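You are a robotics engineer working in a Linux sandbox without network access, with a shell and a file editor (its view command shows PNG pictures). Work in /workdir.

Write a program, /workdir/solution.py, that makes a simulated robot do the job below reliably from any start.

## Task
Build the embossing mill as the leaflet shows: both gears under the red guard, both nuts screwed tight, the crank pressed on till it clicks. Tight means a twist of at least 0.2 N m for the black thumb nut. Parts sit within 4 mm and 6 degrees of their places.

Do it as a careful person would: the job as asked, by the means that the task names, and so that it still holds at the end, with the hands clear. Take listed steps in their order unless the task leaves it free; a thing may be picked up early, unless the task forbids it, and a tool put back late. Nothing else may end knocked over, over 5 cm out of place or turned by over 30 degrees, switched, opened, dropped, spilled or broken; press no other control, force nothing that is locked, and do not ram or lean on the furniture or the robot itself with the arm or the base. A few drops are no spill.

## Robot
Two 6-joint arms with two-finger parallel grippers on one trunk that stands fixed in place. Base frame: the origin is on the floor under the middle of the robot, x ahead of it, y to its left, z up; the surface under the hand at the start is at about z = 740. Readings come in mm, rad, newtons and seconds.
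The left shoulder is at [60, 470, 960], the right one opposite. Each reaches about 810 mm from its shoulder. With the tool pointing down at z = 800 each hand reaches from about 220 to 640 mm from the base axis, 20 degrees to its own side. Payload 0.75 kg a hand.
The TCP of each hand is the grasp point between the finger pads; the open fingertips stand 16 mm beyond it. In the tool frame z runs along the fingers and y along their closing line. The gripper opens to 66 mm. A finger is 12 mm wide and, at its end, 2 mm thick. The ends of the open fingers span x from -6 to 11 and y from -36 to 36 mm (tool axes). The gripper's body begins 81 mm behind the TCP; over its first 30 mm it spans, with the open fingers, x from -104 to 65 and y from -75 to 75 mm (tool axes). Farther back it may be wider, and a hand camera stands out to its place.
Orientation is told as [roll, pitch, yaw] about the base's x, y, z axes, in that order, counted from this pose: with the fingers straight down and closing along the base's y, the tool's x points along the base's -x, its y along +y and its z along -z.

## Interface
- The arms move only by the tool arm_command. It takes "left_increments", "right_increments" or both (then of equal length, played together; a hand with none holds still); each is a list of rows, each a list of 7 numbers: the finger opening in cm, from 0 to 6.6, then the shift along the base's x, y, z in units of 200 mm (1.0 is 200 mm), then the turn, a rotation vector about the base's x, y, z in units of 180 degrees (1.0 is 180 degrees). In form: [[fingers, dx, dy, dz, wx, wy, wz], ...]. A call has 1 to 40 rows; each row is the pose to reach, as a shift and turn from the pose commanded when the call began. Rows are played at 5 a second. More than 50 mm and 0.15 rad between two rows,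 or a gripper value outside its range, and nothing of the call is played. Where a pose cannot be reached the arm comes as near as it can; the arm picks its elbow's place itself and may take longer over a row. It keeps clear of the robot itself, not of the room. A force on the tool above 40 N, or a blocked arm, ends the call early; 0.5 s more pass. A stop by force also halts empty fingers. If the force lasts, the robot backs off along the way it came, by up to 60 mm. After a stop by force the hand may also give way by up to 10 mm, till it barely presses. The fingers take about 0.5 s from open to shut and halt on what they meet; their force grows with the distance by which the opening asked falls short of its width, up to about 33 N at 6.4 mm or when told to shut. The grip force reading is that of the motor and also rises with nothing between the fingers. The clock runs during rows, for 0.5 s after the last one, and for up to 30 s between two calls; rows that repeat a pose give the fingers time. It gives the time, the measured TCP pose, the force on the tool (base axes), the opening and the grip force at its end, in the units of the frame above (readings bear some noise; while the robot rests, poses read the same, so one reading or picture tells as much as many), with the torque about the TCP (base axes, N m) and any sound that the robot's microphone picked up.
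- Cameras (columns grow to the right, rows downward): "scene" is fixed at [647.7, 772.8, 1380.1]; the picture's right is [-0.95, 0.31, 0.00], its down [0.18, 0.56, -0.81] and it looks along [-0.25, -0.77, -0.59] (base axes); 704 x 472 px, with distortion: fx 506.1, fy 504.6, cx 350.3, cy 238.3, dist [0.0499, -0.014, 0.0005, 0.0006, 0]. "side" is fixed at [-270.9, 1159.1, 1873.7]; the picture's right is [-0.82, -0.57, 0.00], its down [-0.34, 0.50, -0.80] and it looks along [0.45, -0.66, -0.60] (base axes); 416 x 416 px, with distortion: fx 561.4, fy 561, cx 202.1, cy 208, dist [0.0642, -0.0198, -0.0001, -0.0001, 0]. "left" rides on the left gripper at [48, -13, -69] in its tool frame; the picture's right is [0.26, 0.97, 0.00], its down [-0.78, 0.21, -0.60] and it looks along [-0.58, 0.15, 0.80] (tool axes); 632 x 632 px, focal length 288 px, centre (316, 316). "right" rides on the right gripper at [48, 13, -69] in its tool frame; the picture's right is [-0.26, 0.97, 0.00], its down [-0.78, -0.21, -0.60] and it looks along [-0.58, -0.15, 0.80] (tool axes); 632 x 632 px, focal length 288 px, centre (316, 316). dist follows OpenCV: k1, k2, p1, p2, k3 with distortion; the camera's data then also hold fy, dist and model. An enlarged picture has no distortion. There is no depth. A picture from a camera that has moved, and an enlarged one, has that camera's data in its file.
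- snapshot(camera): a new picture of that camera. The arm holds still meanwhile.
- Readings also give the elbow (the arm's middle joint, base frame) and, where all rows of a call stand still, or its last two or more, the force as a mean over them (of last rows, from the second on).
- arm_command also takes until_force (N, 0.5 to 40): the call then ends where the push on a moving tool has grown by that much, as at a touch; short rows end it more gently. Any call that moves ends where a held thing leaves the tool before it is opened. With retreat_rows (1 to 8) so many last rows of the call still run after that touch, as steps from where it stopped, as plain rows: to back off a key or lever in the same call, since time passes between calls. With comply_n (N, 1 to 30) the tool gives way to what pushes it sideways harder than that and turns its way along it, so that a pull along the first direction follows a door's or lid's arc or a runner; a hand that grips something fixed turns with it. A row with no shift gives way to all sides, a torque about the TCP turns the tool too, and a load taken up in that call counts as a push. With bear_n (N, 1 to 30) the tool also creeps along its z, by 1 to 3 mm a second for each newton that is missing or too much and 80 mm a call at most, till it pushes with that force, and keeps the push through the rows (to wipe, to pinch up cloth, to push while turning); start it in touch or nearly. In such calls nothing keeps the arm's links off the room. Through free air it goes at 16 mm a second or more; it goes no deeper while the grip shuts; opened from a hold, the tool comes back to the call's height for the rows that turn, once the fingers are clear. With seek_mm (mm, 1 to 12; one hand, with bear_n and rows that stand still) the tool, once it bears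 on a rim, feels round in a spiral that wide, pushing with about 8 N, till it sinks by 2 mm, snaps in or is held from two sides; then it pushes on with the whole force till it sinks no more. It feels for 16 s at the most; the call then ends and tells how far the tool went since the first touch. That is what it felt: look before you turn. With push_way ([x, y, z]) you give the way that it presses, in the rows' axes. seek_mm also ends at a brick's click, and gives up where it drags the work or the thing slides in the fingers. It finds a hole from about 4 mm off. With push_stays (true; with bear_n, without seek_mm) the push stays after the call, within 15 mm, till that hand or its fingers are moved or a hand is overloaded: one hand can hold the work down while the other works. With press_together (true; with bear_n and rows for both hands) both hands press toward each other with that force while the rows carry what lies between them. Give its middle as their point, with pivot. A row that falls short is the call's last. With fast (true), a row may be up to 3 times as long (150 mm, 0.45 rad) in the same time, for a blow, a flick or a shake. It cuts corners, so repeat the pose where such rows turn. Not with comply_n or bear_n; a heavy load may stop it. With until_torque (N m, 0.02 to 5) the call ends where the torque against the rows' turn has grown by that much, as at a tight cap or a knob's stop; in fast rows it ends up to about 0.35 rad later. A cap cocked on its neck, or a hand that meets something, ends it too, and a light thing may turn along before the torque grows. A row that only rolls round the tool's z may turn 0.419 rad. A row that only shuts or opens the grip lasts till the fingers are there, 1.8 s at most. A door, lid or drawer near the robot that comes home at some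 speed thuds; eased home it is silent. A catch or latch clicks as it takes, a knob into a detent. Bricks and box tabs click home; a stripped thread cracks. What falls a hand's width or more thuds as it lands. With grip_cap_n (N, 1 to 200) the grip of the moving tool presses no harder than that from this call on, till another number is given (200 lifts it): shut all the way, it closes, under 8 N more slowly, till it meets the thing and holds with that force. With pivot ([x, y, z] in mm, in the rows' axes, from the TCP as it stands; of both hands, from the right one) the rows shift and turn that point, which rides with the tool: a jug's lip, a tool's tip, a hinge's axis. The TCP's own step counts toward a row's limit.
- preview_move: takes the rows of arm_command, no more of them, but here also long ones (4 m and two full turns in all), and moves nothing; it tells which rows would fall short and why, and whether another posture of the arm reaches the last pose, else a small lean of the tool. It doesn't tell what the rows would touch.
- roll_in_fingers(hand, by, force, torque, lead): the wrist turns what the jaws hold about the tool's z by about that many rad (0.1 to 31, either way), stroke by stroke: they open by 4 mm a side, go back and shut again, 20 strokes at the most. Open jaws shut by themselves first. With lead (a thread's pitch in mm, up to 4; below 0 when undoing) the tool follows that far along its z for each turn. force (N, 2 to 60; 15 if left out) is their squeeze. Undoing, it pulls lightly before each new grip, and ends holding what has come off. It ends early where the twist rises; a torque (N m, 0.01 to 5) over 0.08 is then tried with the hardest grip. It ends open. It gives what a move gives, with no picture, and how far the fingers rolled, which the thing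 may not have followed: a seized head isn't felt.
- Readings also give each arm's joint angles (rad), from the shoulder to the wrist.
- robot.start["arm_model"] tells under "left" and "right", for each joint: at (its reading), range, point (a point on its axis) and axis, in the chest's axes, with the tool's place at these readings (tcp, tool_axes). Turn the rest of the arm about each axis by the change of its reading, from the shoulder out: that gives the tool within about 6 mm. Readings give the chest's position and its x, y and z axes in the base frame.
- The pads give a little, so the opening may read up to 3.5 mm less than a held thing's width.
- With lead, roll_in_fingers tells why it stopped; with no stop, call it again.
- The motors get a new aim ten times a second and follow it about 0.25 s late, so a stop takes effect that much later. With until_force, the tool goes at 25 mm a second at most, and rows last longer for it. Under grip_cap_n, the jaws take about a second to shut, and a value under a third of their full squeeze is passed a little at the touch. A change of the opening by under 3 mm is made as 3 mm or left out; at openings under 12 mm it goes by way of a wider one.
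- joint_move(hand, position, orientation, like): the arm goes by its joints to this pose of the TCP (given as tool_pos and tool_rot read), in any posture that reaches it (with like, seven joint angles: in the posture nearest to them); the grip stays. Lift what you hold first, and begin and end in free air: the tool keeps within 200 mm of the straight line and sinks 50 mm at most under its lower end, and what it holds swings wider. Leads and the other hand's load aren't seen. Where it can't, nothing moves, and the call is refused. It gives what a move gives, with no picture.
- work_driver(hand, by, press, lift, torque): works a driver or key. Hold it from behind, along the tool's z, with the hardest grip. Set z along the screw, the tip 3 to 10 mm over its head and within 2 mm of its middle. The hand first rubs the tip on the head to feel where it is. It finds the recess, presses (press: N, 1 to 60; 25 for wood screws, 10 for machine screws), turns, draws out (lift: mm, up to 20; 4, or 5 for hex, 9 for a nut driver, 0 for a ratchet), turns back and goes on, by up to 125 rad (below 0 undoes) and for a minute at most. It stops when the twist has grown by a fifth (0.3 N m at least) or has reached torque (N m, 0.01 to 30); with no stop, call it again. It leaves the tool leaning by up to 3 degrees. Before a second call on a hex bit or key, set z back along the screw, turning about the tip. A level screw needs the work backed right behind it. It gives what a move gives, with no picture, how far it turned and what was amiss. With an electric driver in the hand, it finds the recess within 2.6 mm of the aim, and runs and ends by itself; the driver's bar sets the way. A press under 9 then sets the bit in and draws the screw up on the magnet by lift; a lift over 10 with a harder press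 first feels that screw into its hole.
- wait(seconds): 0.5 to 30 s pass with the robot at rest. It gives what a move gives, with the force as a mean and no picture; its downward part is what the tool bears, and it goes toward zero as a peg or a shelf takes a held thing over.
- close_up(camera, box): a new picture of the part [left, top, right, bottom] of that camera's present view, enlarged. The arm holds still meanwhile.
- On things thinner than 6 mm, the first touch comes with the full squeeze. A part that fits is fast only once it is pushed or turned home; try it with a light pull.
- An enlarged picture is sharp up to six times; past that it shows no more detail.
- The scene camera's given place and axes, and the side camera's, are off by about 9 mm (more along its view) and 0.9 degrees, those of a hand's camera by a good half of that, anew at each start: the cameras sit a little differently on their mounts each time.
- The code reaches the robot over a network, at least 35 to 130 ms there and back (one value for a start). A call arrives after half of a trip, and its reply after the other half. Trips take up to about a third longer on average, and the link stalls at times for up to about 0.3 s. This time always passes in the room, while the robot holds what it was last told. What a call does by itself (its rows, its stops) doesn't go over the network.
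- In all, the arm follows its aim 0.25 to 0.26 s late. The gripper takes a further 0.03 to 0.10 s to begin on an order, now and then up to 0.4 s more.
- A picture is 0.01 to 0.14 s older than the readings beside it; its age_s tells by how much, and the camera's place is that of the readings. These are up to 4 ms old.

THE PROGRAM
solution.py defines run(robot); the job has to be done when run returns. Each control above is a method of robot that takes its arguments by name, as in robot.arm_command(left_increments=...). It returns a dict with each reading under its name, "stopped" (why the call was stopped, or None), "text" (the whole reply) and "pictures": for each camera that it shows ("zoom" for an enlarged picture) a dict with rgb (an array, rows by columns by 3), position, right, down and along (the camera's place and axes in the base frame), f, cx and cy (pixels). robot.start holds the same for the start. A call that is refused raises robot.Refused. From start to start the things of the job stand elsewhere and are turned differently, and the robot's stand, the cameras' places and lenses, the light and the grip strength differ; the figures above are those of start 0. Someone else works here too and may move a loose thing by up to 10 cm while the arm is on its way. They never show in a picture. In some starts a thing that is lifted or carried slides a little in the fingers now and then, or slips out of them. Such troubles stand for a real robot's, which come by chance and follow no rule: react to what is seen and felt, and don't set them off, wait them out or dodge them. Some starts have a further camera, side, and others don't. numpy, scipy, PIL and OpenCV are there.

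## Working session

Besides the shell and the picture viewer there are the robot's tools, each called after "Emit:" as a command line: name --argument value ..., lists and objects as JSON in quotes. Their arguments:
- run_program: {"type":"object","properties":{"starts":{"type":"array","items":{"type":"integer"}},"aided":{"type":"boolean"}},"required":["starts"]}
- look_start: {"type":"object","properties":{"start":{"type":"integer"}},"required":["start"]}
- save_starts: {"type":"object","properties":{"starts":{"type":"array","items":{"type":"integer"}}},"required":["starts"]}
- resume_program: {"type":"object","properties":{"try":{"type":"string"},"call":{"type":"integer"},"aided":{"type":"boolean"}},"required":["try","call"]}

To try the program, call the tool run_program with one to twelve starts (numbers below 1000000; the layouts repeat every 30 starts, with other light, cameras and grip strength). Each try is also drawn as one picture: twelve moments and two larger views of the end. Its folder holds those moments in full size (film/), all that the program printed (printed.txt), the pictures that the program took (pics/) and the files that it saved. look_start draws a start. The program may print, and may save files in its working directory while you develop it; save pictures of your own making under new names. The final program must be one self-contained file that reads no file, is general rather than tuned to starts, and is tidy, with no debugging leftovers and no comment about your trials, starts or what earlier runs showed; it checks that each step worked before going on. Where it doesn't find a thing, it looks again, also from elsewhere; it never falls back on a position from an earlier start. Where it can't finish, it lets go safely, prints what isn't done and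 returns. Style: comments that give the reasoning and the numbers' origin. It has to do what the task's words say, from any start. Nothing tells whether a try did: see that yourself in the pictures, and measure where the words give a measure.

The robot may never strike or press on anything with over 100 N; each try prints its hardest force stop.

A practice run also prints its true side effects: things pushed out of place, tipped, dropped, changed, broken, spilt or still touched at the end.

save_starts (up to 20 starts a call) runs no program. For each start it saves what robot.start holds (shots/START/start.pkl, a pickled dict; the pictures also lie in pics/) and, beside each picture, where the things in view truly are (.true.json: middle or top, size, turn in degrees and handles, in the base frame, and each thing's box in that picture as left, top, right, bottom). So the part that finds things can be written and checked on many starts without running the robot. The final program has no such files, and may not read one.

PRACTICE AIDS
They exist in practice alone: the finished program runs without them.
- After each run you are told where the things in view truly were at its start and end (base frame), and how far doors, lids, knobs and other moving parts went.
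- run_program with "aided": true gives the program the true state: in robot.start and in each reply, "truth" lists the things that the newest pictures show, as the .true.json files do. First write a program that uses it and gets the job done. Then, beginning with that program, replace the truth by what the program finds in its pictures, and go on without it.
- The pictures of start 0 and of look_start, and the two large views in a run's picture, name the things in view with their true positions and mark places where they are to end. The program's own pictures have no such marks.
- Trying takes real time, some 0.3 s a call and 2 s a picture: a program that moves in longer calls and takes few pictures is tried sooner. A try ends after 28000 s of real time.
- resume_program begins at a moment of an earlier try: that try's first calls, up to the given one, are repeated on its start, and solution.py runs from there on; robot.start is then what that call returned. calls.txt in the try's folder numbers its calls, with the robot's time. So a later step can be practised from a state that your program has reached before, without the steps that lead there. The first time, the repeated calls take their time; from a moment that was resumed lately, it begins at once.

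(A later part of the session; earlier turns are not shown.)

```bash
cd /workdir; ls; wc -l src/*.py dev/*.py
```

```text
dev
pics
runs
shots
solution.py
src
start0
   106 src/a_geometry.py
   156 src/b_shapes.py
   101 src/c_models.py
   168 src/d_vision.py
   215 src/e_arm.py
   120 src/f_calibration.py
   158 src/g_kinds.py
   112 src/h_room.py
   149 src/i_planning.py
    88 src/j_seeing.py
    83 src/j_topview.py
    70 src/k_dragging.py
   117 src/k_survey.py
   242 src/l_hands.py
   133 src/m_fitting.py
    10 dev/build.py
    21 dev/cal1.py
    32 dev/cal2.py
    22 dev/cal3.py
    25 dev/cal4.py
    21 dev/cal5.py
     4 dev/cal6.py
    22 dev/cal7.py
    12 dev/cal8.py
    11 dev/col0.py
    31 dev/cover.py
     5 dev/ed.py
    19 dev/ekf1.py
    22 dev/fb.py
     8 dev/fb2.py
    20 dev/fb3.py
    34 dev/ff.py
    39 dev/ff2.py
    28 dev/fitshape.py
    10 dev/fl.py
    22 dev/fl2.py
    20 dev/fn.py
    56 dev/fp.py
    33 dev/fp2.py
    55 dev/kin.py
    21 dev/lib.py
    26 dev/mock.py
    12 dev/mont.py
     8 dev/nz.py
    16 dev/ortho.py
    22 dev/pl1.py
    21 dev/pl2.py
    15 dev/st1.py
    14 dev/sv.py
     6 dev/sv1.py
     8 dev/sv2.py
    16 dev/sv3.py
    20 dev/sv4.py
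    15 dev/sv5.py
    13 dev/sv6.py
    13 dev/sv7.py
    34 dev/sv8.py
    10 dev/t1.py
    24 dev/t2.py
    15 dev/t3.py
    20 dev/tab.py
    66 dev/x_asm1.py
    43 dev/x_cal.py
    91 dev/x_common.py
    38 dev/x_crank.py
    33 dev/x_drag.py
    14 dev/x_noise.py
    24 dev/x_step.py
    35 dev/x_survey.py
  3293 total
```

```bash
cd /workdir; cat src/a_geometry.py src/b_shapes.py src/c_models.py
```

```text
import itertools

import cv2
import numpy as np
from scipy.spatial.transform import Rotation

cv2.setNumThreads(1)

# ----------------------------------------------------------------------------------------
# Poses. All lengths are mm, all angles rad. A pose is a 4 x 4 matrix; a small change of a
# pose is six numbers (shift, then turn about the pose's own origin) in the outer frame's axes.
# ----------------------------------------------------------------------------------------

DEG = np.pi / 180
TABLE_Z = 740.0
UP = np.array([0.0, 0.0, 1.0])


def rot_x(a):
    c, s = np.cos(a), np.sin(a)
    return np.array([[1, 0, 0], [0, c, -s], [0, s, c]])


def rot_y(a):
    c, s = np.cos(a), np.sin(a)
    return np.array([[c, 0, s], [0, 1, 0], [-s, 0, c]])


def rot_z(a):
    c, s = np.cos(a), np.sin(a)
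    return np.array([[c, -s, 0], [s, c, 0], [0, 0, 1]])


def rot_exp(w):
    return cv2.Rodrigues(np.asarray(w, float))[0]


def rot_log(R):
    return Rotation.from_matrix(R).as_rotvec()


def pose(p=(0, 0, 0), R=None):
    T = np.eye(4)
    T[:3, 3] = p
    if R is not None:
        T[:3, :3] = R
    return T


def inv(T):
    return pose(-T[:3, :3].T @ T[:3, 3], T[:3, :3].T)


def apply(T, P):
    return np.asarray(P, float) @ T[:3, :3].T + T[:3, 3]


def apply_each(poses, point):
    return poses[..., :3, :3] @ np.asarray(point, float) + poses[..., :3, 3]


def nudge(T, d):
    return pose(T[:3, 3] + d[:3], rot_exp(d[3:]) @ T[:3, :3])


def shifted(T, d):
    return pose(T[:3, 3] + d, T[:3, :3])


def change(A, B):
    """The six numbers that take pose A to pose B."""
    return np.r_[B[:3, 3] - A[:3, 3], rot_log(B[:3, :3] @ A[:3, :3].T)]


def norm(v):
    return float(np.linalg.norm(v))


def unit(v):
    v = np.asarray(v, float)
    return v / np.maximum(np.linalg.norm(v, axis=-1, keepdims=True), 1e-12)


def skew(v):
    return np.array([[0, -v[2], v[1]], [v[2], 0, -v[0]], [-v[1], v[0], 0]])


def wrap(a):
    return (a + np.pi) % (2 * np.pi) - np.pi


def spread(mm, deg):
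    """Covariance of a pose from standard deviations (one number or one for each axis)."""
    return np.diag(np.r_[np.broadcast_to(mm, 3), np.broadcast_to(deg, 3) * DEG] ** 2)


def carry(arm):
    """Maps a small change of one pose to that of a pose fixed to it, `arm` away."""
    A = np.eye(6)
    A[:3, 3:] = -skew(arm)
    return A


def turned(R):
    """Maps a small change of a pose into axes turned by R."""
    return np.kron(np.eye(2), R)
# ----------------------------------------------------------------------------------------
# Shapes. A thing is a union of convex solids less some convex cuts. The same shape gives the
# edges that are looked for in pictures, hides what lies behind it, and keeps the hands away.
# ----------------------------------------------------------------------------------------

class Solid:
    """The convex body between two matching polygons."""

    def __init__(self, first, second, edges=True):
        self.corners = np.vstack([first, second]).astype(float)
        self.edges = edges
        a, b = np.split(self.corners, 2)
        a2, b2 = np.roll(a, -1, 0), np.roll(b, -1, 0)
        normals = unit(np.vstack([np.cross(b2 - a, b - a2), np.cross(a, a2).sum(0), np.cross(b, b2).sum(0)]))
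        middles = np.vstack([(a + a2 + b + b2) / 4, a.mean(0), b.mean(0)])
        self.normals = normals * np.sign(((middles - self.corners.mean(0)) * normals).sum(1))[:, None]
        self.offsets = (self.corners @ self.normals.T).max(0)

    def edge_list(self):
        """(corner, corner, face, face) for each edge."""
        k = len(self.corners) // 2
        for i in range(k):
            j = (i + 1) % k
            yield from ((i, j, i, k), (k + i, k + j, i, k + 1), (j, k + j, i, j))


def prism(outline, axis, low, high, edges=True):
    """The outline, given in the two other axes in rising order, drawn out along `axis`."""
    outline = np.asarray(outline, float)
    return Solid(np.insert(outline, axis, low, 1), np.insert(outline, axis, high, 1), edges)


def box(x, y, z, edges=True):
    return prism([(x[0], y[0]), (x[1], y[0]), (x[1], y[1]), (x[0], y[1])], 2, *z, edges)


def circle(r, centre=(0, 0), sides=24, first=0.0, last=None):
    if last is None:
        a = np.arange(sides) * 2 * np.pi / sides
    else:
        a = np.linspace(first, last, sides + 1)
    return np.c_[np.cos(a), np.sin(a)] * r + centre


def cone(r_low, r_high, axis, low, high, centre=(0, 0), sides=24):
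    return Solid(np.insert(circle(r_low, centre, sides), axis, low, 1),
                 np.insert(circle(r_high, centre, sides), axis, high, 1))


def rounded(x, y, r):
    corners = ((x[1] - r, y[1] - r), (x[0] + r, y[1] - r), (x[0] + r, y[0] + r), (x[1] - r, y[0] + r))
    return np.vstack([circle(r, c, 4, i * np.pi / 2, (i + 1) * np.pi / 2) for i, c in enumerate(corners)])


class Shape:
    def __init__(self, solids, cuts=(), step=2.5):
        self.solids, self.cuts, self.step = list(solids), list(cuts), step
        bodies = self.solids + self.cuts
        self.normals = np.vstack([s.normals for s in bodies]).astype(np.float32)
        self.offsets = np.concatenate([s.offsets for s in bodies]).astype(np.float32)
        self.starts = np.cumsum([0] + [len(s.offsets) for s in bodies])[:-1]
        self.corners = np.vstack([s.corners for s in self.solids])
        self.low, self.high = self.corners.min(0), self.corners.max(0)
        self.middle = (self.low + self.high) / 2
        self.radius = np.linalg.norm(self.corners - self.middle, axis=1).max()
        self._sample_edges(bodies, step)
        self._sample_skin()

    def distance(self, P):
        """How far points lie outside the shape (below 0: inside); too small off its corners."""
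        d = np.maximum.reduceat(self.normals @ P.T.astype(np.float32) - self.offsets[:, None], self.starts)
        n = len(self.solids)
        out = d[:n].min(0)
        return np.maximum(out, -d[n:].min(0)) if self.cuts else out

    def hides(self, P, eye, grow=0.0):
        """Which of the points cannot be seen from `eye` for this shape, made `grow` thicker."""
        at = self.normals @ P.T.astype(np.float32) - self.offsets[:, None] - np.float32(grow)
        rate = self.normals @ (eye - P).T.astype(np.float32)
        rate[rate == 0] = 1e-9
        t = -at / rate
        enter = np.maximum.reduceat(np.where(rate < 0, t, 0), self.starts).clip(0, None)
        leave = np.minimum.reduceat(np.where(rate > 0, t, 1), self.starts).clip(None, 1)
        n = len(self.solids)
        hit = enter[:n] < leave[:n]
        for c in range(n, len(self.starts)):
            hit &= ~((enter[c] <= enter[:n] + 1e-3) & (leave[c] >= leave[:n] - 1e-3))
        return hit.any(0)

    def _sample_edges(self, bodies, step):
        ends, share, faces = [], [], []
        first = 0
        for body in bodies:
            owed = 0.5
            for i, j, f, g in body.edge_list() if body.edges else ():
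                length = norm(body.corners[i] - body.corners[j]) / step
                n = int(length + owed) if length < 1 else round(length)
                owed = (length + owed) % 1 if length < 1 else owed
                for k in range(n):
                    ends.append((first + i, first + j))
                    share.append((k + 0.5) / n)
                    faces.append((body.normals[f], body.normals[g]))
            first += len(body.corners)
        ends, share = np.array(ends, int).reshape(-1, 2), np.array(share)[:, None]
        faces = np.array(faces).reshape(-1, 2, 3)
        corners = np.vstack([s.corners for s in bodies])
        a, b = corners[ends[:, 0]], corners[ends[:, 1]]
        P, along = a + (b - a) * share, unit(b - a)
        # A small ring round each sample tells a real edge from a seam between two solids.
        angle = (np.arange(16) + 0.37) * np.pi / 8
        ring = (faces[:, 0, None] * np.cos(angle)[:, None]
                + np.cross(along, faces[:, 0])[:, None] * np.sin(angle)[:, None])
        free = np.array([self.distance(P + 0.3 * ring[:, k]) > 0 for k in range(16)]).T
        count = free.sum(1)
        smooth = (faces[:, 0] * faces[:, 1]).sum(1) > np.cos(32 * DEG)
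        keep = np.where(smooth, count >= 8, (count >= 2) & (count <= 14) & (abs(count - 8) >= 2))
        self.points, self.along, self.faces = P[keep], along[keep], faces[keep]
        self.smooth, self.convex = smooth[keep], count[keep] > 8
        self.outward = unit((ring * free[..., None]).sum(1))[keep]
        self.ends, self.share = ends[keep], share[keep]

    def _sample_skin(self):
        """Points on the surface, about 5 mm apart, for tests of clearance."""
        P = [self.corners]
        for body in self.solids:
            a, b = np.split(body.corners, 2)
            k = len(a)
            for i in range(k):
                j = (i + 1) % k
                quads = [(a[i], a[j], b[i], b[j])] + [(e[i], e[j], e.mean(0), e.mean(0)) for e in (a, b)]
                for p, q, r, s in quads:
                    u = np.linspace(0, 1, int(max(norm(q - p), norm(s - r)) / 4) + 2)[:, None, None]
                    v = np.linspace(0, 1, int(max(norm(r - p), norm(s - q)) / 4) + 2)[None, :, None]
                    P.append(((p + (q - p) * u) * (1 - v) + (r + (s - r) * u) * v).reshape(-1, 3))
        P = np.vstack(P)
        P = P[np.sort(np.unique(np.floor(P / 5 + 0.13), axis=0, return_index=True)[1])]
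        self.skin = P[np.abs(self.distance(P)) < 0.3]

    def visible_edges(self, eye):
        """Indices of the edge samples that show from `eye` (in the shape's own frame)."""
        facing = np.einsum('nkd,nd->nk', self.faces, eye - self.points) > 0
        index = np.flatnonzero(np.where(self.smooth, facing[:, 0] != facing[:, 1], True))
        return index[~self.hides(self.points[index] + 0.25 * self.outward[index], eye)]


class Wire:
    """Straight edges alone, all of them in view."""

    def __init__(self, segments, step=1.5):
        points = [np.linspace(a, b, int(norm(np.subtract(a, b)) / step) + 2)[1:-1] for a, b in segments]
        self.points = np.vstack(points)
        self.along = np.vstack([[unit(p[-1] - p[0])] * len(p) for p in points])
        self.middle, self.radius = np.zeros(3), np.linalg.norm(self.points, axis=1).max()

    def visible_edges(self, eye):
        return np.arange(len(self.points))
# ----------------------------------------------------------------------------------------
# The kit and the hand. All sizes are measured from close-up pictures, to about 0.2 mm.
# The mill's frame has its origin on the table midway between the posts, x along the rollers
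# toward the crank and z up. Each part's frame has the mill's axes when the part is in place.
# ----------------------------------------------------------------------------------------

POST_X, POST_TOP, SLOT_FLOOR = 44.0, 99.3, 35.4
DECK_Z, SOCKET_FLOOR = 16.7, 5.3
STUD_Y, STUD_TOP, PIN_TOP = 18.0, 115.8, 106.5


def base_shape():
    solids = [prism(rounded((-84, 64), (-72, 72), 8.3), 2, 0, DECK_Z)]
    cuts = [box((-76.1, -56.6), (-25.2, 25.2), (SOCKET_FLOOR, DECK_Z))]
    for s in (1, -1):
        x = sorted((s * 37.3, s * 50.7))
        solids.append(prism([(-33.4, DECK_Z), (33.4, DECK_Z), (23.9, SLOT_FLOOR), (-23.9, SLOT_FLOOR)], 0, *x))
        cuts.append(box((-12, 12), sorted((s * 42.9, s * 57.0)), (SOCKET_FLOOR, DECK_Z)))
        for t in (1, -1):
            post = [(11.5, SLOT_FLOOR), (23.9, SLOT_FLOOR), (23.9, 98), (22.9, POST_TOP), (12.5, POST_TOP), (11.5, 98)]
            solids.append(prism(np.multiply(post, (t, 1)), 0, *x))
            top, centre = STUD_TOP if s == t else PIN_TOP, (s * POST_X, t * STUD_Y)
            solids += [cone(2.9, 2.9, 2, POST_TOP, top - 1.8, centre, 12), cone(2.9, 2, 2, top - 1.8, top, centre, 12)]
    return Shape(solids, cuts, 3.0)


def bearing_shape(height, grooves):
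    z = (-height / 2, height / 2)
    solids = [box((-7.55, 7.55), (-11, 11), z)] + [box(x, (-15, 15), z) for x in ((-10.4, -7.55), (7.55, 10.4))]
    cuts = [prism(circle(6.2, (0, 0), 10, 0, -s * np.pi) + (0, s * z[1]), 0, -10.4, 10.4) for s in grooves]
    return Shape(solids, cuts, 1.4)


def roller_shape(end):
    """The gear's teeth show no steady edge, so it only takes up room."""
    return Shape([cone(15, 15, 0, -30.2, 30.2, sides=32), cone(14.2, 15, 0, -31, -30.2, sides=32),
                  cone(15, 14.2, 0, 30.2, 31, sides=32), cone(6, 6, 0, -59, -31), cone(6, 6, 0, 31, end),
                  prism(circle(16.6), 0, -67, -59, edges=False)], (), 2.0)


def crank_shape():
    """The origin is the bore's mouth; the arm points along -z."""
    knob = (0, -48.5)
    arm = np.vstack([circle(10, (0, 0), 8, 0, np.pi), circle(7.2, knob, 8, np.pi, 2 * np.pi)])
    return Shape([cone(10, 10, 0, 0, 17.7), prism(arm, 0, 17.7, 23.6), cone(6, 10, 0, 23.6, 29, knob),
                  cone(10, 10, 0, 29, 56.5, knob), cone(10, 6, 0, 56.5, 62, knob)], [cone(6.2, 6.2, 0, 0, 12)], 2.0)


SHAPES = {
    'base': base_shape(),
    'bronze': bearing_shape(14, [1]),
    'spacer': bearing_shape(31, [1, -1]),
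    'white': bearing_shape(18, [-1]),
    'steel': roller_shape(55),
    'brass': roller_shape(73),
    'plate': Shape([prism(rounded((-54, 54), (-25, 25), 3), 2, -4, 4)],
                   [cone(3.55, 3.55, 2, -4, 4, (s * POST_X, t * STUD_Y), 16) for s in (1, -1) for t in (1, -1)], 2.0),
    'nut': Shape([cone(12.7, 12.7, 2, -3.2, 6, sides=32), cone(12.7, 12, 2, 6, 7, sides=32),
                  cone(9, 9, 2, -7, -3.2)], [cone(3, 3, 2, -7, 3, sides=12)], 1.2),
    'guard': Shape([box((-9.4, 9.4), (-25, 25), (0, 99))], [box((-6.4, 9.4), (-22.1, 22.1), (0, 96.2))], 2.5),
    'table': Shape([box((-29, 29), (-22, 22), (52.8, 60)), box((-11.6, 11.6), (-6.75, 6.75), (0, 52.8))], (), 2.0),
    'crank': crank_shape(),
}

TIP_Z, TIP_X = 16.5, 2.9        # the middle of the fingertips in the tool frame
FULL_GAP = 66.0


def finger_inside(z):
    """The inner faces part toward the hand, so a flat-sided thing is pinched by the tips."""
    return 0.103 * (TIP_Z - z)


def finger_shape(side):
    def section(x_low, x_high, y_out, z):
        y_in = finger_inside(z)
        return [(x_low, side * y_in, z), (x_high, side * y_in, z), (x_high, side * y_out, z), (x_low, side * y_out, z)]

    sections = [section(-2, 7.8, 1.2, TIP_Z), section(-20.5, 17.7, 25.5, -35), section(-25, 28, 28, -47),
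                section(-26, 32, 28, -58), section(-21, 27, 28, -81)]
    return Shape([Solid(a, b) for a, b in zip(sections, sections[1:])], (), 4.0)


def finger_edges():
    """The straight edges of the open fingers' inner faces, their windows and their backs."""
    segments = []
    for side in (1, -1):
        def at(x, z, back=0.0):
            return x, side * (FULL_GAP / 2 + 0.05 + 0.014 * x + finger_inside(z) + back), z

        front, rear, window = at(7.84, TIP_Z), at(-2.03, TIP_Z), at(1.44, -1.06)
        segments += [(front, rear), (rear, at(-24.36, -46)), (front, at(16.71, -30)),
                     (at(7.84, TIP_Z, 1.11), at(16.71, -30, 18.25)), (window, at(-16.75, -52)), (window, at(9.09, -40))]
    return Wire(segments)


FINGERS = {side: finger_shape(side) for side in (1, -1)}
FINGER_EDGES = finger_edges()
# The rail, the motor and wrist, the block on the far side, and the hand camera on its stalk.
PALM = Shape([box((-24, 30), (-75, 75), (-104, -80)), box((-32, 30), (-32, 32), (-222, -104)),
              box((-105, -32), (-24, 24), (-140, -96)), box((30, 66), (-26, 26), (-94, -66))], (), 6.0)
```

```bash
cd /workdir; cat src/d_vision.py src/e_arm.py
```

```text
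# ----------------------------------------------------------------------------------------
# Pictures: fitting the edges of a shape to one picture. Poses here are in the camera's frame
# (x to the picture's right, y down, z along the view).
# ----------------------------------------------------------------------------------------

class Picture:
    """An undistorted picture with its lens data."""

    def __init__(self, rgb, f, cx, cy):
        self.rgb, self.f = rgb, float(f)
        self.centre = np.array([cx, cy]) - 0.5      # the given centre counts from a pixel's corner
        self.size = np.array(rgb.shape[1::-1])
        self._levels = {}

    def level(self, shrink):
        """The picture made smaller, in logarithms so that edges in dark parts count as well."""
        if shrink not in self._levels:
            image = self.rgb.astype(np.float32)
            if shrink > 1:
                image = cv2.resize(image, None, fx=1 / shrink, fy=1 / shrink, interpolation=cv2.INTER_AREA)
            self._levels[shrink] = np.log(cv2.GaussianBlur(image, (0, 0), 0.8 if shrink == 1 else 0.5) + 25)
        return self._levels[shrink]

    def forget(self):
        self._levels.clear()

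    def project(self, P):
        return P[..., :2] / np.maximum(P[..., 2:], 1.0) * self.f + self.centre

    def rays(self, uv):
        uv = (np.asarray(uv, float) - self.centre) / self.f
        return np.concatenate([uv, np.ones_like(uv[..., :1])], -1)

    def holds(self, uv, border=0):
        return ((uv >= border) & (uv <= self.size - 1 - border)).all(-1)

    def edge_strength(self, uv, normal, reach, shrink):
        """Colour change across each edge sample, at -reach to +reach small pixels from it."""
        steps = np.arange(-reach - 1, reach + 2)[None, :, None]
        line = ((uv + 0.5) / shrink - 0.5)[:, None] + normal[:, None] * steps
        side = (normal[:, ::-1] * (1.5, -1.5))[:, None]
        image = self.level(shrink)
        rows = [cv2.remap(image, (line + k * side).astype(np.float32), None, cv2.INTER_LINEAR,
                          borderMode=cv2.BORDER_REPLICATE) for k in (-1, 0, 1)]
        mean = sum(rows) / 3
        across = np.linalg.norm(mean[:, 2:] - mean[:, :-2], axis=2) / 2
        lengthwise = np.linalg.norm(rows[2] - rows[0], axis=2)[:, 1:-1] / 3
        return across, lengthwise


def outline(shape, T, picture, blockers=()):
    """The edge samples in view: indices, points in the camera's frame, pixels and normals."""
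    index = shape.visible_edges(inv(T)[:3, 3])
    P = apply(T, shape.points[index])
    keep = (P[:, 2] > 15) & picture.holds(picture.project(P), 3)
    for other, place, grow in blockers:
        if keep.any():
            back = inv(place)
            keep[keep] = ~other.hides(apply(back, P[keep]), back[:3, 3], grow)
    along = shape.along[index] @ T[:3, :3].T
    flat = along[:, :2] - P[:, :2] / P[:, 2:] * along[:, 2:]
    keep &= np.linalg.norm(flat, axis=1) > 0.2
    P, flat = P[keep], unit(flat[keep])
    return index[keep], P, picture.project(P), flat[:, ::-1] * (1, -1)


def edge_candidates(picture, uv, normal, reach, shrink):
    """The three clearest edges near each sample: offsets in pixels, and how sure each is."""
    across, lengthwise = picture.edge_strength(uv, normal, reach, shrink)
    left, mid, right = across[:, :-2], across[:, 1:-1], across[:, 2:]
    # 0.03 is the log change per pixel of wood grain and soft shadows; real edges are well above.
    sure = (mid ** 2 - 2 * lengthwise[:, 1:-1] ** 2).clip(0, None) / (mid ** 2 + 0.03 ** 2)
    sure = np.where((mid >= left) & (mid > right), sure * (0.6 + 0.4 * mid / (mid.max(1, keepdims=True) + 1e-9)), 0)
    offset = np.arange(-reach + 1, reach) + ((left - right) / np.minimum(2 * (left - 2 * mid + right), -1e-9)).clip(-1, 1)
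    best = np.argsort(-sure, axis=1)[:, :3]
    return np.take_along_axis(offset, best, 1) * shrink, np.take_along_axis(sure, best, 1)


class Fit:
    """A pose found in a picture: `info` is what the picture alone tells (inverse covariance)."""

    def __init__(self, T, info, score, count):
        self.T, self.info, self.score, self.count = T, info, score, count
        self.cov = None


def fit_edges(shape, T, picture, prior, cov, blockers=(), reach_mm=3.0):
    """Moves the shape from T till its edges lie on the picture's, held lightly to `prior`."""
    scale = picture.f / max(apply(T, shape.middle)[2], 30.0)
    held = np.linalg.inv(cov)
    finest = max(1.0, 0.12 * scale)
    sigma = max(reach_mm * scale / 2, finest)
    fit = Fit(T, np.zeros((6, 6)), 0.0, 0)
    last = 0
    while last < 2:
        last += sigma <= finest
        shrink = 4 if sigma > 10 else 2 if sigma > 4 or scale > 9 else 1
        index, P, uv, normal = outline(shape, T, picture, blockers)
        if len(index) < 8:
            return Fit(T, np.zeros((6, 6)), 0.0, 0)
        offset, sure = edge_candidates(picture, uv, normal, int(2.5 * sigma / shrink) + 3, shrink)
        push = np.c_[normal, -(normal * P[:, :2]).sum(1) / P[:, 2]] * (picture.f / P[:, 2:])
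        J = np.c_[push, np.cross(P - T[:3, 3], push)]
        start, d = change(prior, T), np.zeros(6)
        for _ in range(4):
            miss = offset - (J @ d)[:, None]
            near = sure * np.exp(-0.5 * (miss / sigma) ** 2)
            weight = near * near.max(1, keepdims=True) / (near.sum(1, keepdims=True) + 1e-9)
            # Neighbouring samples err alike, so each counts as a third of one.
            weight = weight / (3 * sigma ** 2)
            info = (J * weight.sum(1)[:, None]).T @ J
            d = np.linalg.solve(info + held, J.T @ (weight * offset).sum(1) - held @ start)
        T = nudge(T, d)
        fit = Fit(T, info, float(near.max(1).mean()), len(index))
        sigma = max(sigma * 0.6, finest)
    return fit


class EdgeMap:
    """For each pixel of a part of a picture, how well an edge of each of 12 directions fits."""

    def __init__(self, picture, centre, half, shrink):
        self.shrink = shrink
        n = int(half / shrink) + 1
        self.corner = np.round((centre + 0.5) / shrink - 0.5).astype(int) - n
        M = np.float32([[1, 0, -self.corner[0]], [0, 1, -self.corner[1]]])
        image = cv2.warpAffine(picture.level(shrink), M, (2 * n + 1, 2 * n + 1), borderMode=cv2.BORDER_REPLICATE)
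        gx, gy = (cv2.Scharr(image, -1, *d) / 32 for d in ((1, 0), (0, 1)))
        xx, yy, xy = (gx * gx).sum(2), (gy * gy).sum(2), (gx * gy).sum(2)
        angle = np.arctan2(2 * xy, xx - yy)
        energy = np.hypot(xx - yy, 2 * xy)
        crest = energy / (cv2.dilate(energy, np.ones((3, 3))) + 1e-9)
        strength = energy / (energy + 0.045 ** 2) * crest
        self.maps = np.empty((12,) + energy.shape, np.float32)
        for k in range(12):
            match = strength * np.exp(5 * (np.cos(angle - k * np.pi / 6) - 1))
            self.maps[k] = cv2.GaussianBlur(cv2.dilate(match, np.ones((2, 2))), (0, 0), 0.8)
        self.maps -= 0.5 * self.maps.mean(0)

    def scan(self, uv, normal, reach):
        """Mean fit of the samples for every shift up to `reach` small pixels."""
        cell = np.round((uv + 0.5) / self.shrink).astype(int) - self.corner - reach
        turn = np.round(np.arctan2(normal[:, 1], normal[:, 0]) * 12 / np.pi).astype(int) % 12
        windows = np.lib.stride_tricks.sliding_window_view(self.maps, (2 * reach + 1,) * 2, (1, 2))
        ok = ((cell >= 0) & (cell < windows.shape[1])).all(1)
        return windows[turn[ok], cell[ok, 1], cell[ok, 0]].sum(0) / max(len(uv), 1)


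def search(shape, guesses, picture, reach_mm, blockers=(), keep=3):
    """Slides each guessed pose over the picture; gives the best few as (match, pose)."""
    middle = np.mean([apply(T, shape.middle) for T in guesses], 0)
    scale = picture.f / max(middle[2], 30.0)
    # The shape is matched at about 25 to 50 small pixels from its middle to its rim.
    shrink = int(np.clip(round(scale * min(shape.radius / 24, 1.6)), 1, 8))
    reach = int(reach_mm * scale / shrink) + 1
    edges = EdgeMap(picture, picture.project(middle), min((1.5 * shape.radius + reach_mm + 8) * scale, 900), shrink)
    found = []
    for T in guesses:
        _, _, uv, normal = outline(shape, T, picture, blockers)
        if len(uv) < 8:
            continue
        thin = slice(None, None, len(uv) // 130 + 1)
        match = edges.scan(uv[thin], normal[thin], reach)
        v, u = np.unravel_index(match.argmax(), match.shape)
        at = apply(T, shape.middle)
        R = rot_exp(np.cross(unit(at), unit(picture.rays(picture.project(at) + np.array([u - reach, v - reach]) * shrink))))
        found.append((float(match[v, u]), pose(R=R) @ T))
    return sorted(found, key=lambda m: -m[0])[:keep]
# ----------------------------------------------------------------------------------------
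# One arm: its linkage, what its readings get wrong, and its moves.
# ----------------------------------------------------------------------------------------

REAL_JOINTS = [0, 1, 3, 4, 5, 6]            # the third of the seven readings is a fixed joint
UPPER_ARM = np.array([59.5, 0, 300.0])      # link lengths as in robot.start["arm_model"]
FOREARM, HAND_LENGTH = 300.0, 199.8
DOWN = np.diag([-1.0, 1.0, -1.0])           # the tool's axes at roll, pitch and yaw 0


class Linkage:
    def __init__(self, name, start):
        model = start['arm_model'][name]
        self.sign = -1 if name == 'left' else 1
        self.shoulder = np.add(start['chest position'], model['point'][1]).round()
        self.low, self.high = np.array(model['range'])[REAL_JOINTS].T

    def frames(self, q):
        """The tool's pose, with each joint's axis and a point on it."""
        s = self.sign
        R1 = rot_z(s * q[0])
        R2 = R1 @ rot_y(q[1])
        R3 = R2 @ rot_y(q[2])
        R4 = R3 @ rot_z(s * q[3])
        R6 = R4 @ rot_y(q[4]) @ rot_z(s * q[5])
        elbow = self.shoulder + R2 @ UPPER_ARM
        wrist = elbow + FOREARM * R3[:, 2]
        axes = np.array([s * UP, R1[:, 1], R1[:, 1], s * R3[:, 2], R4[:, 1], s * R6[:, 2]])
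        points = np.array([self.shoulder, self.shoulder, elbow, wrist, wrist, wrist])
        return pose(wrist + HAND_LENGTH * R6[:, 2], R6), axes, points

    def forward(self, q):
        return self.frames(q)[0]

    def jacobian(self, q):
        T, axes, points = self.frames(q)
        return np.c_[np.cross(axes, T[:3, 3] - points), axes].T

    def inverse(self, T):
        """Joint angles (elbow up) for one pose or a stack of them; nan where it is too far."""
        R, w = T[..., :3, :3], T[..., :3, 3] - HAND_LENGTH * T[..., :3, 2] - self.shoulder
        upper, offset = norm(UPPER_ARM), np.arctan2(UPPER_ARM[0], UPPER_ARM[2])
        cosine = ((w * w).sum(-1) - upper ** 2 - FOREARM ** 2) / (2 * upper * FOREARM)
        bend = np.arccos(np.where(abs(cosine) <= 1, cosine, np.nan))
        heading = np.arctan2(w[..., 1], w[..., 0])
        lift = (np.arctan2(np.hypot(w[..., 0], w[..., 1]), w[..., 2]) - offset
                - np.arctan2(FOREARM * np.sin(bend), upper + FOREARM * np.cos(bend)))
        pitch = lift + bend + offset
        c, s = np.cos(heading), np.sin(heading)
        forearm = np.stack([np.stack([c * np.cos(pitch), s * np.cos(pitch), -np.sin(pitch)], -1),
                            np.stack([-s, c, 0 * c], -1),
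                            np.stack([c * np.sin(pitch), s * np.sin(pitch), np.cos(pitch)], -1)], -2)
        M = forearm @ R
        return np.stack([self.sign * heading, lift, bend + offset, self.sign * np.arctan2(M[..., 1, 2], M[..., 0, 2]),
                         np.arccos(M[..., 2, 2].clip(-1, 1)), self.sign * np.arctan2(M[..., 2, 1], -M[..., 2, 0])], -1)


# The joints' springiness (N m per rad), from how far the tool gives under known pushes.
STIFFNESS = np.array([170.0, 300.0, 500.0, 100.0, 300.0, 30.0])
# What the readings get wrong, as standard deviations over many pictures of a standing thing:
# six joint zeros (rad), the shoulder's place (mm) and its lean about x and y (rad).
READING_ERRORS = np.array([0.015, 0.007, 0.007, 0.065, 0.04, 0.035, 8, 8, 2, 0.006, 0.006])
ENCODER_NOISE = 0.0006          # rad: 4096 counts a turn, read to three decimals
ROW_MM, ROW_RAD = 46.0, 0.14    # just under the limits between two rows


def read_pose(position, angles):
    return pose(position, Rotation.from_euler('xyz', angles).as_matrix() @ DOWN)


def camera_pose(data):
    return pose(data['position'], Rotation.from_matrix(np.c_[data['right'], data['down'], data['along']]).as_matrix())


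class Arm(Linkage):
    def __init__(self, robot, name):
        super().__init__(name, robot.start)
        self.robot, self.name = robot, name
        self.errors = np.zeros(11)
        self.held = self.hold = None    # the thing in the fingers, and its pose in the tool's frame
        self.resistance = np.zeros(3)   # N, a force on the tool that the next move has to overcome
        self.opening = FULL_GAP         # the opening that is asked for
        self.trim = np.zeros(6)         # what the model of the joints' lag has missed of late
        self.read(robot.start)
        self.aim = self.q - self.lag(self.q, 0)
        read = read_pose(robot.start[name + '_tool_pos'], robot.start[name + '_tool_rot'])
        self.told_mount = inv(read) @ camera_pose(robot.start['pictures'][name])
        self.told_mount[:3, 3] = (48, 13 * self.sign, -69)
        self.mount = self.told_mount

    def read(self, reply):
        self.q = np.array(reply[self.name + '_joint angles'])[REAL_JOINTS]
        self.gap = reply[self.name + '_finger_gap']
        self.force = np.array(reply[self.name + '_wrist_force'])
        self.reply = reply
        return reply

    # --- where the hand truly is ---

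    def footing(self, errors):
        R = rot_x(errors[9]) @ rot_y(errors[10])
        return pose(self.shoulder + errors[6:9] - R @ self.shoulder, R)

    def tool(self, q=None, errors=None):
        """The tool's true pose at these joint readings."""
        errors = self.errors if errors is None else errors
        return self.footing(errors) @ self.forward((self.q if q is None else q) + errors[:6])

    def solve(self, T):
        """The joint readings at which the tool truly has this pose (or these poses)."""
        q = self.inverse(inv(self.footing(self.errors)) @ T) - self.errors[:6]
        q[..., 5] = wrap(q[..., 5])
        return q

    # --- moving ---

    def lag(self, q, way):
        """Reading minus command for joints at rest after moving `way` (-1 to 1 for each).

        The numbers are fitted to free moves: a sag with the weight on each joint, and a band
        of friction that the joint has to be pulled across whenever it turns round.
        """
        T, axes, points = self.frames(q)
        elbow, wrist = points[2], points[3]
        masses = ((0.8, 0.35 * self.shoulder + 0.65 * elbow, 1), (0.73, 0.475 * elbow + 0.525 * wrist, 2),
                  (0.715, apply(T, (-7, 0, -117)), 5))
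        own = sum(np.cross(at - points, -9.81e-3 * kg * UP) * (np.arange(6) <= last)[:, None] for kg, at, last in masses)
        own = (own * axes).sum(1)
        load = self.resistance - UP * (self.held.kind.weight if self.held else 0.0)
        held = (np.cross(T[:3, 3] - points, load / 1000) * axes).sum(1)
        sag = np.array([0, 2.75 + 3.3 * own[1], 6, 13 * own[3], 0, 0]) / 1000 + held / STIFFNESS
        band = np.array([2.7, 10.0 + 1.8 * (own[1] + held[1]), 6.5, 2.5, 4.2, 3.0]) / 1000
        return sag - band * way + self.trim

    def play(self, aims, **options):
        """Sends joint commands as rows. Gives the reason of a stop, or None."""
        for first in range(0, len(aims), 40):
            start = self.forward(self.aim)
            steps = [change(start, self.forward(aim)) for aim in aims[first:first + 40]]
            rows = [[self.opening / 10, *(d[:3] / 200), *(d[3:] / np.pi)] for d in steps]
            reply = self.read(self.robot.arm_command(**{self.name + '_increments': rows}, **options))
            self.aim = aims[first:first + 40][-1]
            if reply['stopped']:
                self.aim = self.q.copy()
                return reply['stopped']
        return None

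    def row_size(self, a, b):
        """How many rows it takes at the least from one joint command to the next."""
        d = change(self.forward(a), self.forward(b))
        return max(norm(d[:3]) / ROW_MM, norm(d[3:]) / ROW_RAD, abs(b - a).max() / 0.2)

    def follow(self, path, hold=2, fast=False, **options):
        """Goes through these joint readings, a row for each, leading each joint by its lag."""
        aims, at, way = [], self.q, np.zeros(6)
        for q in path:
            moves = abs(q - at) > 0.001
            way, at = np.where(moves, np.sign(q - at), way), np.where(moves, q, at)
            aim = (q - self.lag(q, way)).clip(self.low + 0.02, self.high - 0.02)
            before = aims[-1] if aims else self.aim
            size = sum(self.row_size(before + (aim - before) * t, before + (aim - before) * (t + 0.5)) for t in (0, 0.5))
            n = int(size / (3 if fast else 1) * 1.05) + 1
            aims += [before + (aim - before) * (k + 1) / n for k in range(n)]
        # A joint left at the edge of its band would creep on, so the command ends in the middle.
        aims += [aims[-1]] * hold + [path[-1] - self.lag(path[-1], 0)]
        self.way = way
        return self.play(aims, fast=fast, **options)

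    def retrim(self, q):
        """After a move through free air to `q`. A third of the miss is bias, the rest is chance."""
        self.trim = (self.trim + (self.q - q) / 3).clip(-0.04, 0.04)

    def swing(self, goals, fast=False):
        """Goes by the joints through these readings, easing in and out."""
        stops = [self.q] + list(goals)
        knots = np.r_[0, np.cumsum([sum(self.row_size(a + (b - a) * t, a + (b - a) * (t + 0.25)) for t in np.arange(4) / 4)
                                    for a, b in zip(stops, stops[1:])])]
        n = int(knots[-1] / (2.2 if fast else 0.8)) + 2
        t = np.arange(1, n + 1) / n
        along = knots[-1] * (t - 0.04 * np.sin(2 * np.pi * t))
        return self.follow(np.array([np.interp(along, knots, column) for column in np.transpose(stops)]).T, fast=fast)

    def line(self, T, step_mm=15.0, start=None):
        """Joint readings along the straight line to pose T."""
        start = self.tool() if start is None else start
        d = change(start, T)
        n = int(max(norm(d[:3]) / step_mm, norm(d[3:]) / 0.1)) + 1
        path = self.solve(np.array([nudge(start, d * (k + 1) / n) for k in range(n)]))
        path[:, 5] = self.q[5] + np.cumsum(wrap(np.diff(np.r_[self.q[5], path[:, 5]])))
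        return path

    def settle(self, T, mm, tries=2):
        """Goes straight to T, and steps again till the readings are that near. Gives the miss."""
        for _ in range(tries):
            stopped = self.follow(self.line(T))
            miss = change(self.tool(), T)
            note('settle', miss[:3], miss[3:] / DEG, (self.q - self.solve(T)) * 1000, stopped or '')
            if stopped or (norm(miss[:3]) < mm and norm(miss[3:]) < 0.01 * mm):
                break
        return miss

    def grip(self, opening, **options):
        self.opening = opening
        return self.play([self.aim] * 2, **options)

    def rest(self):
        """Sets the command anew to where the arm is: stops and feeling moves leave it unknown."""
        self.jump(self.q - self.lag(self.q, 0))

    def jump(self, aim):
        """Lets the robot go by its own path to a joint command."""
        self.aim, T = aim, self.forward(aim)
        angles = Rotation.from_matrix(T[:3, :3] @ DOWN).as_euler('xyz')
        self.read(self.robot.joint_move(hand=self.name, position=list(T[:3, 3]), orientation=list(angles),
                                        like=list(np.insert(self.aim, 2, 0))))
```

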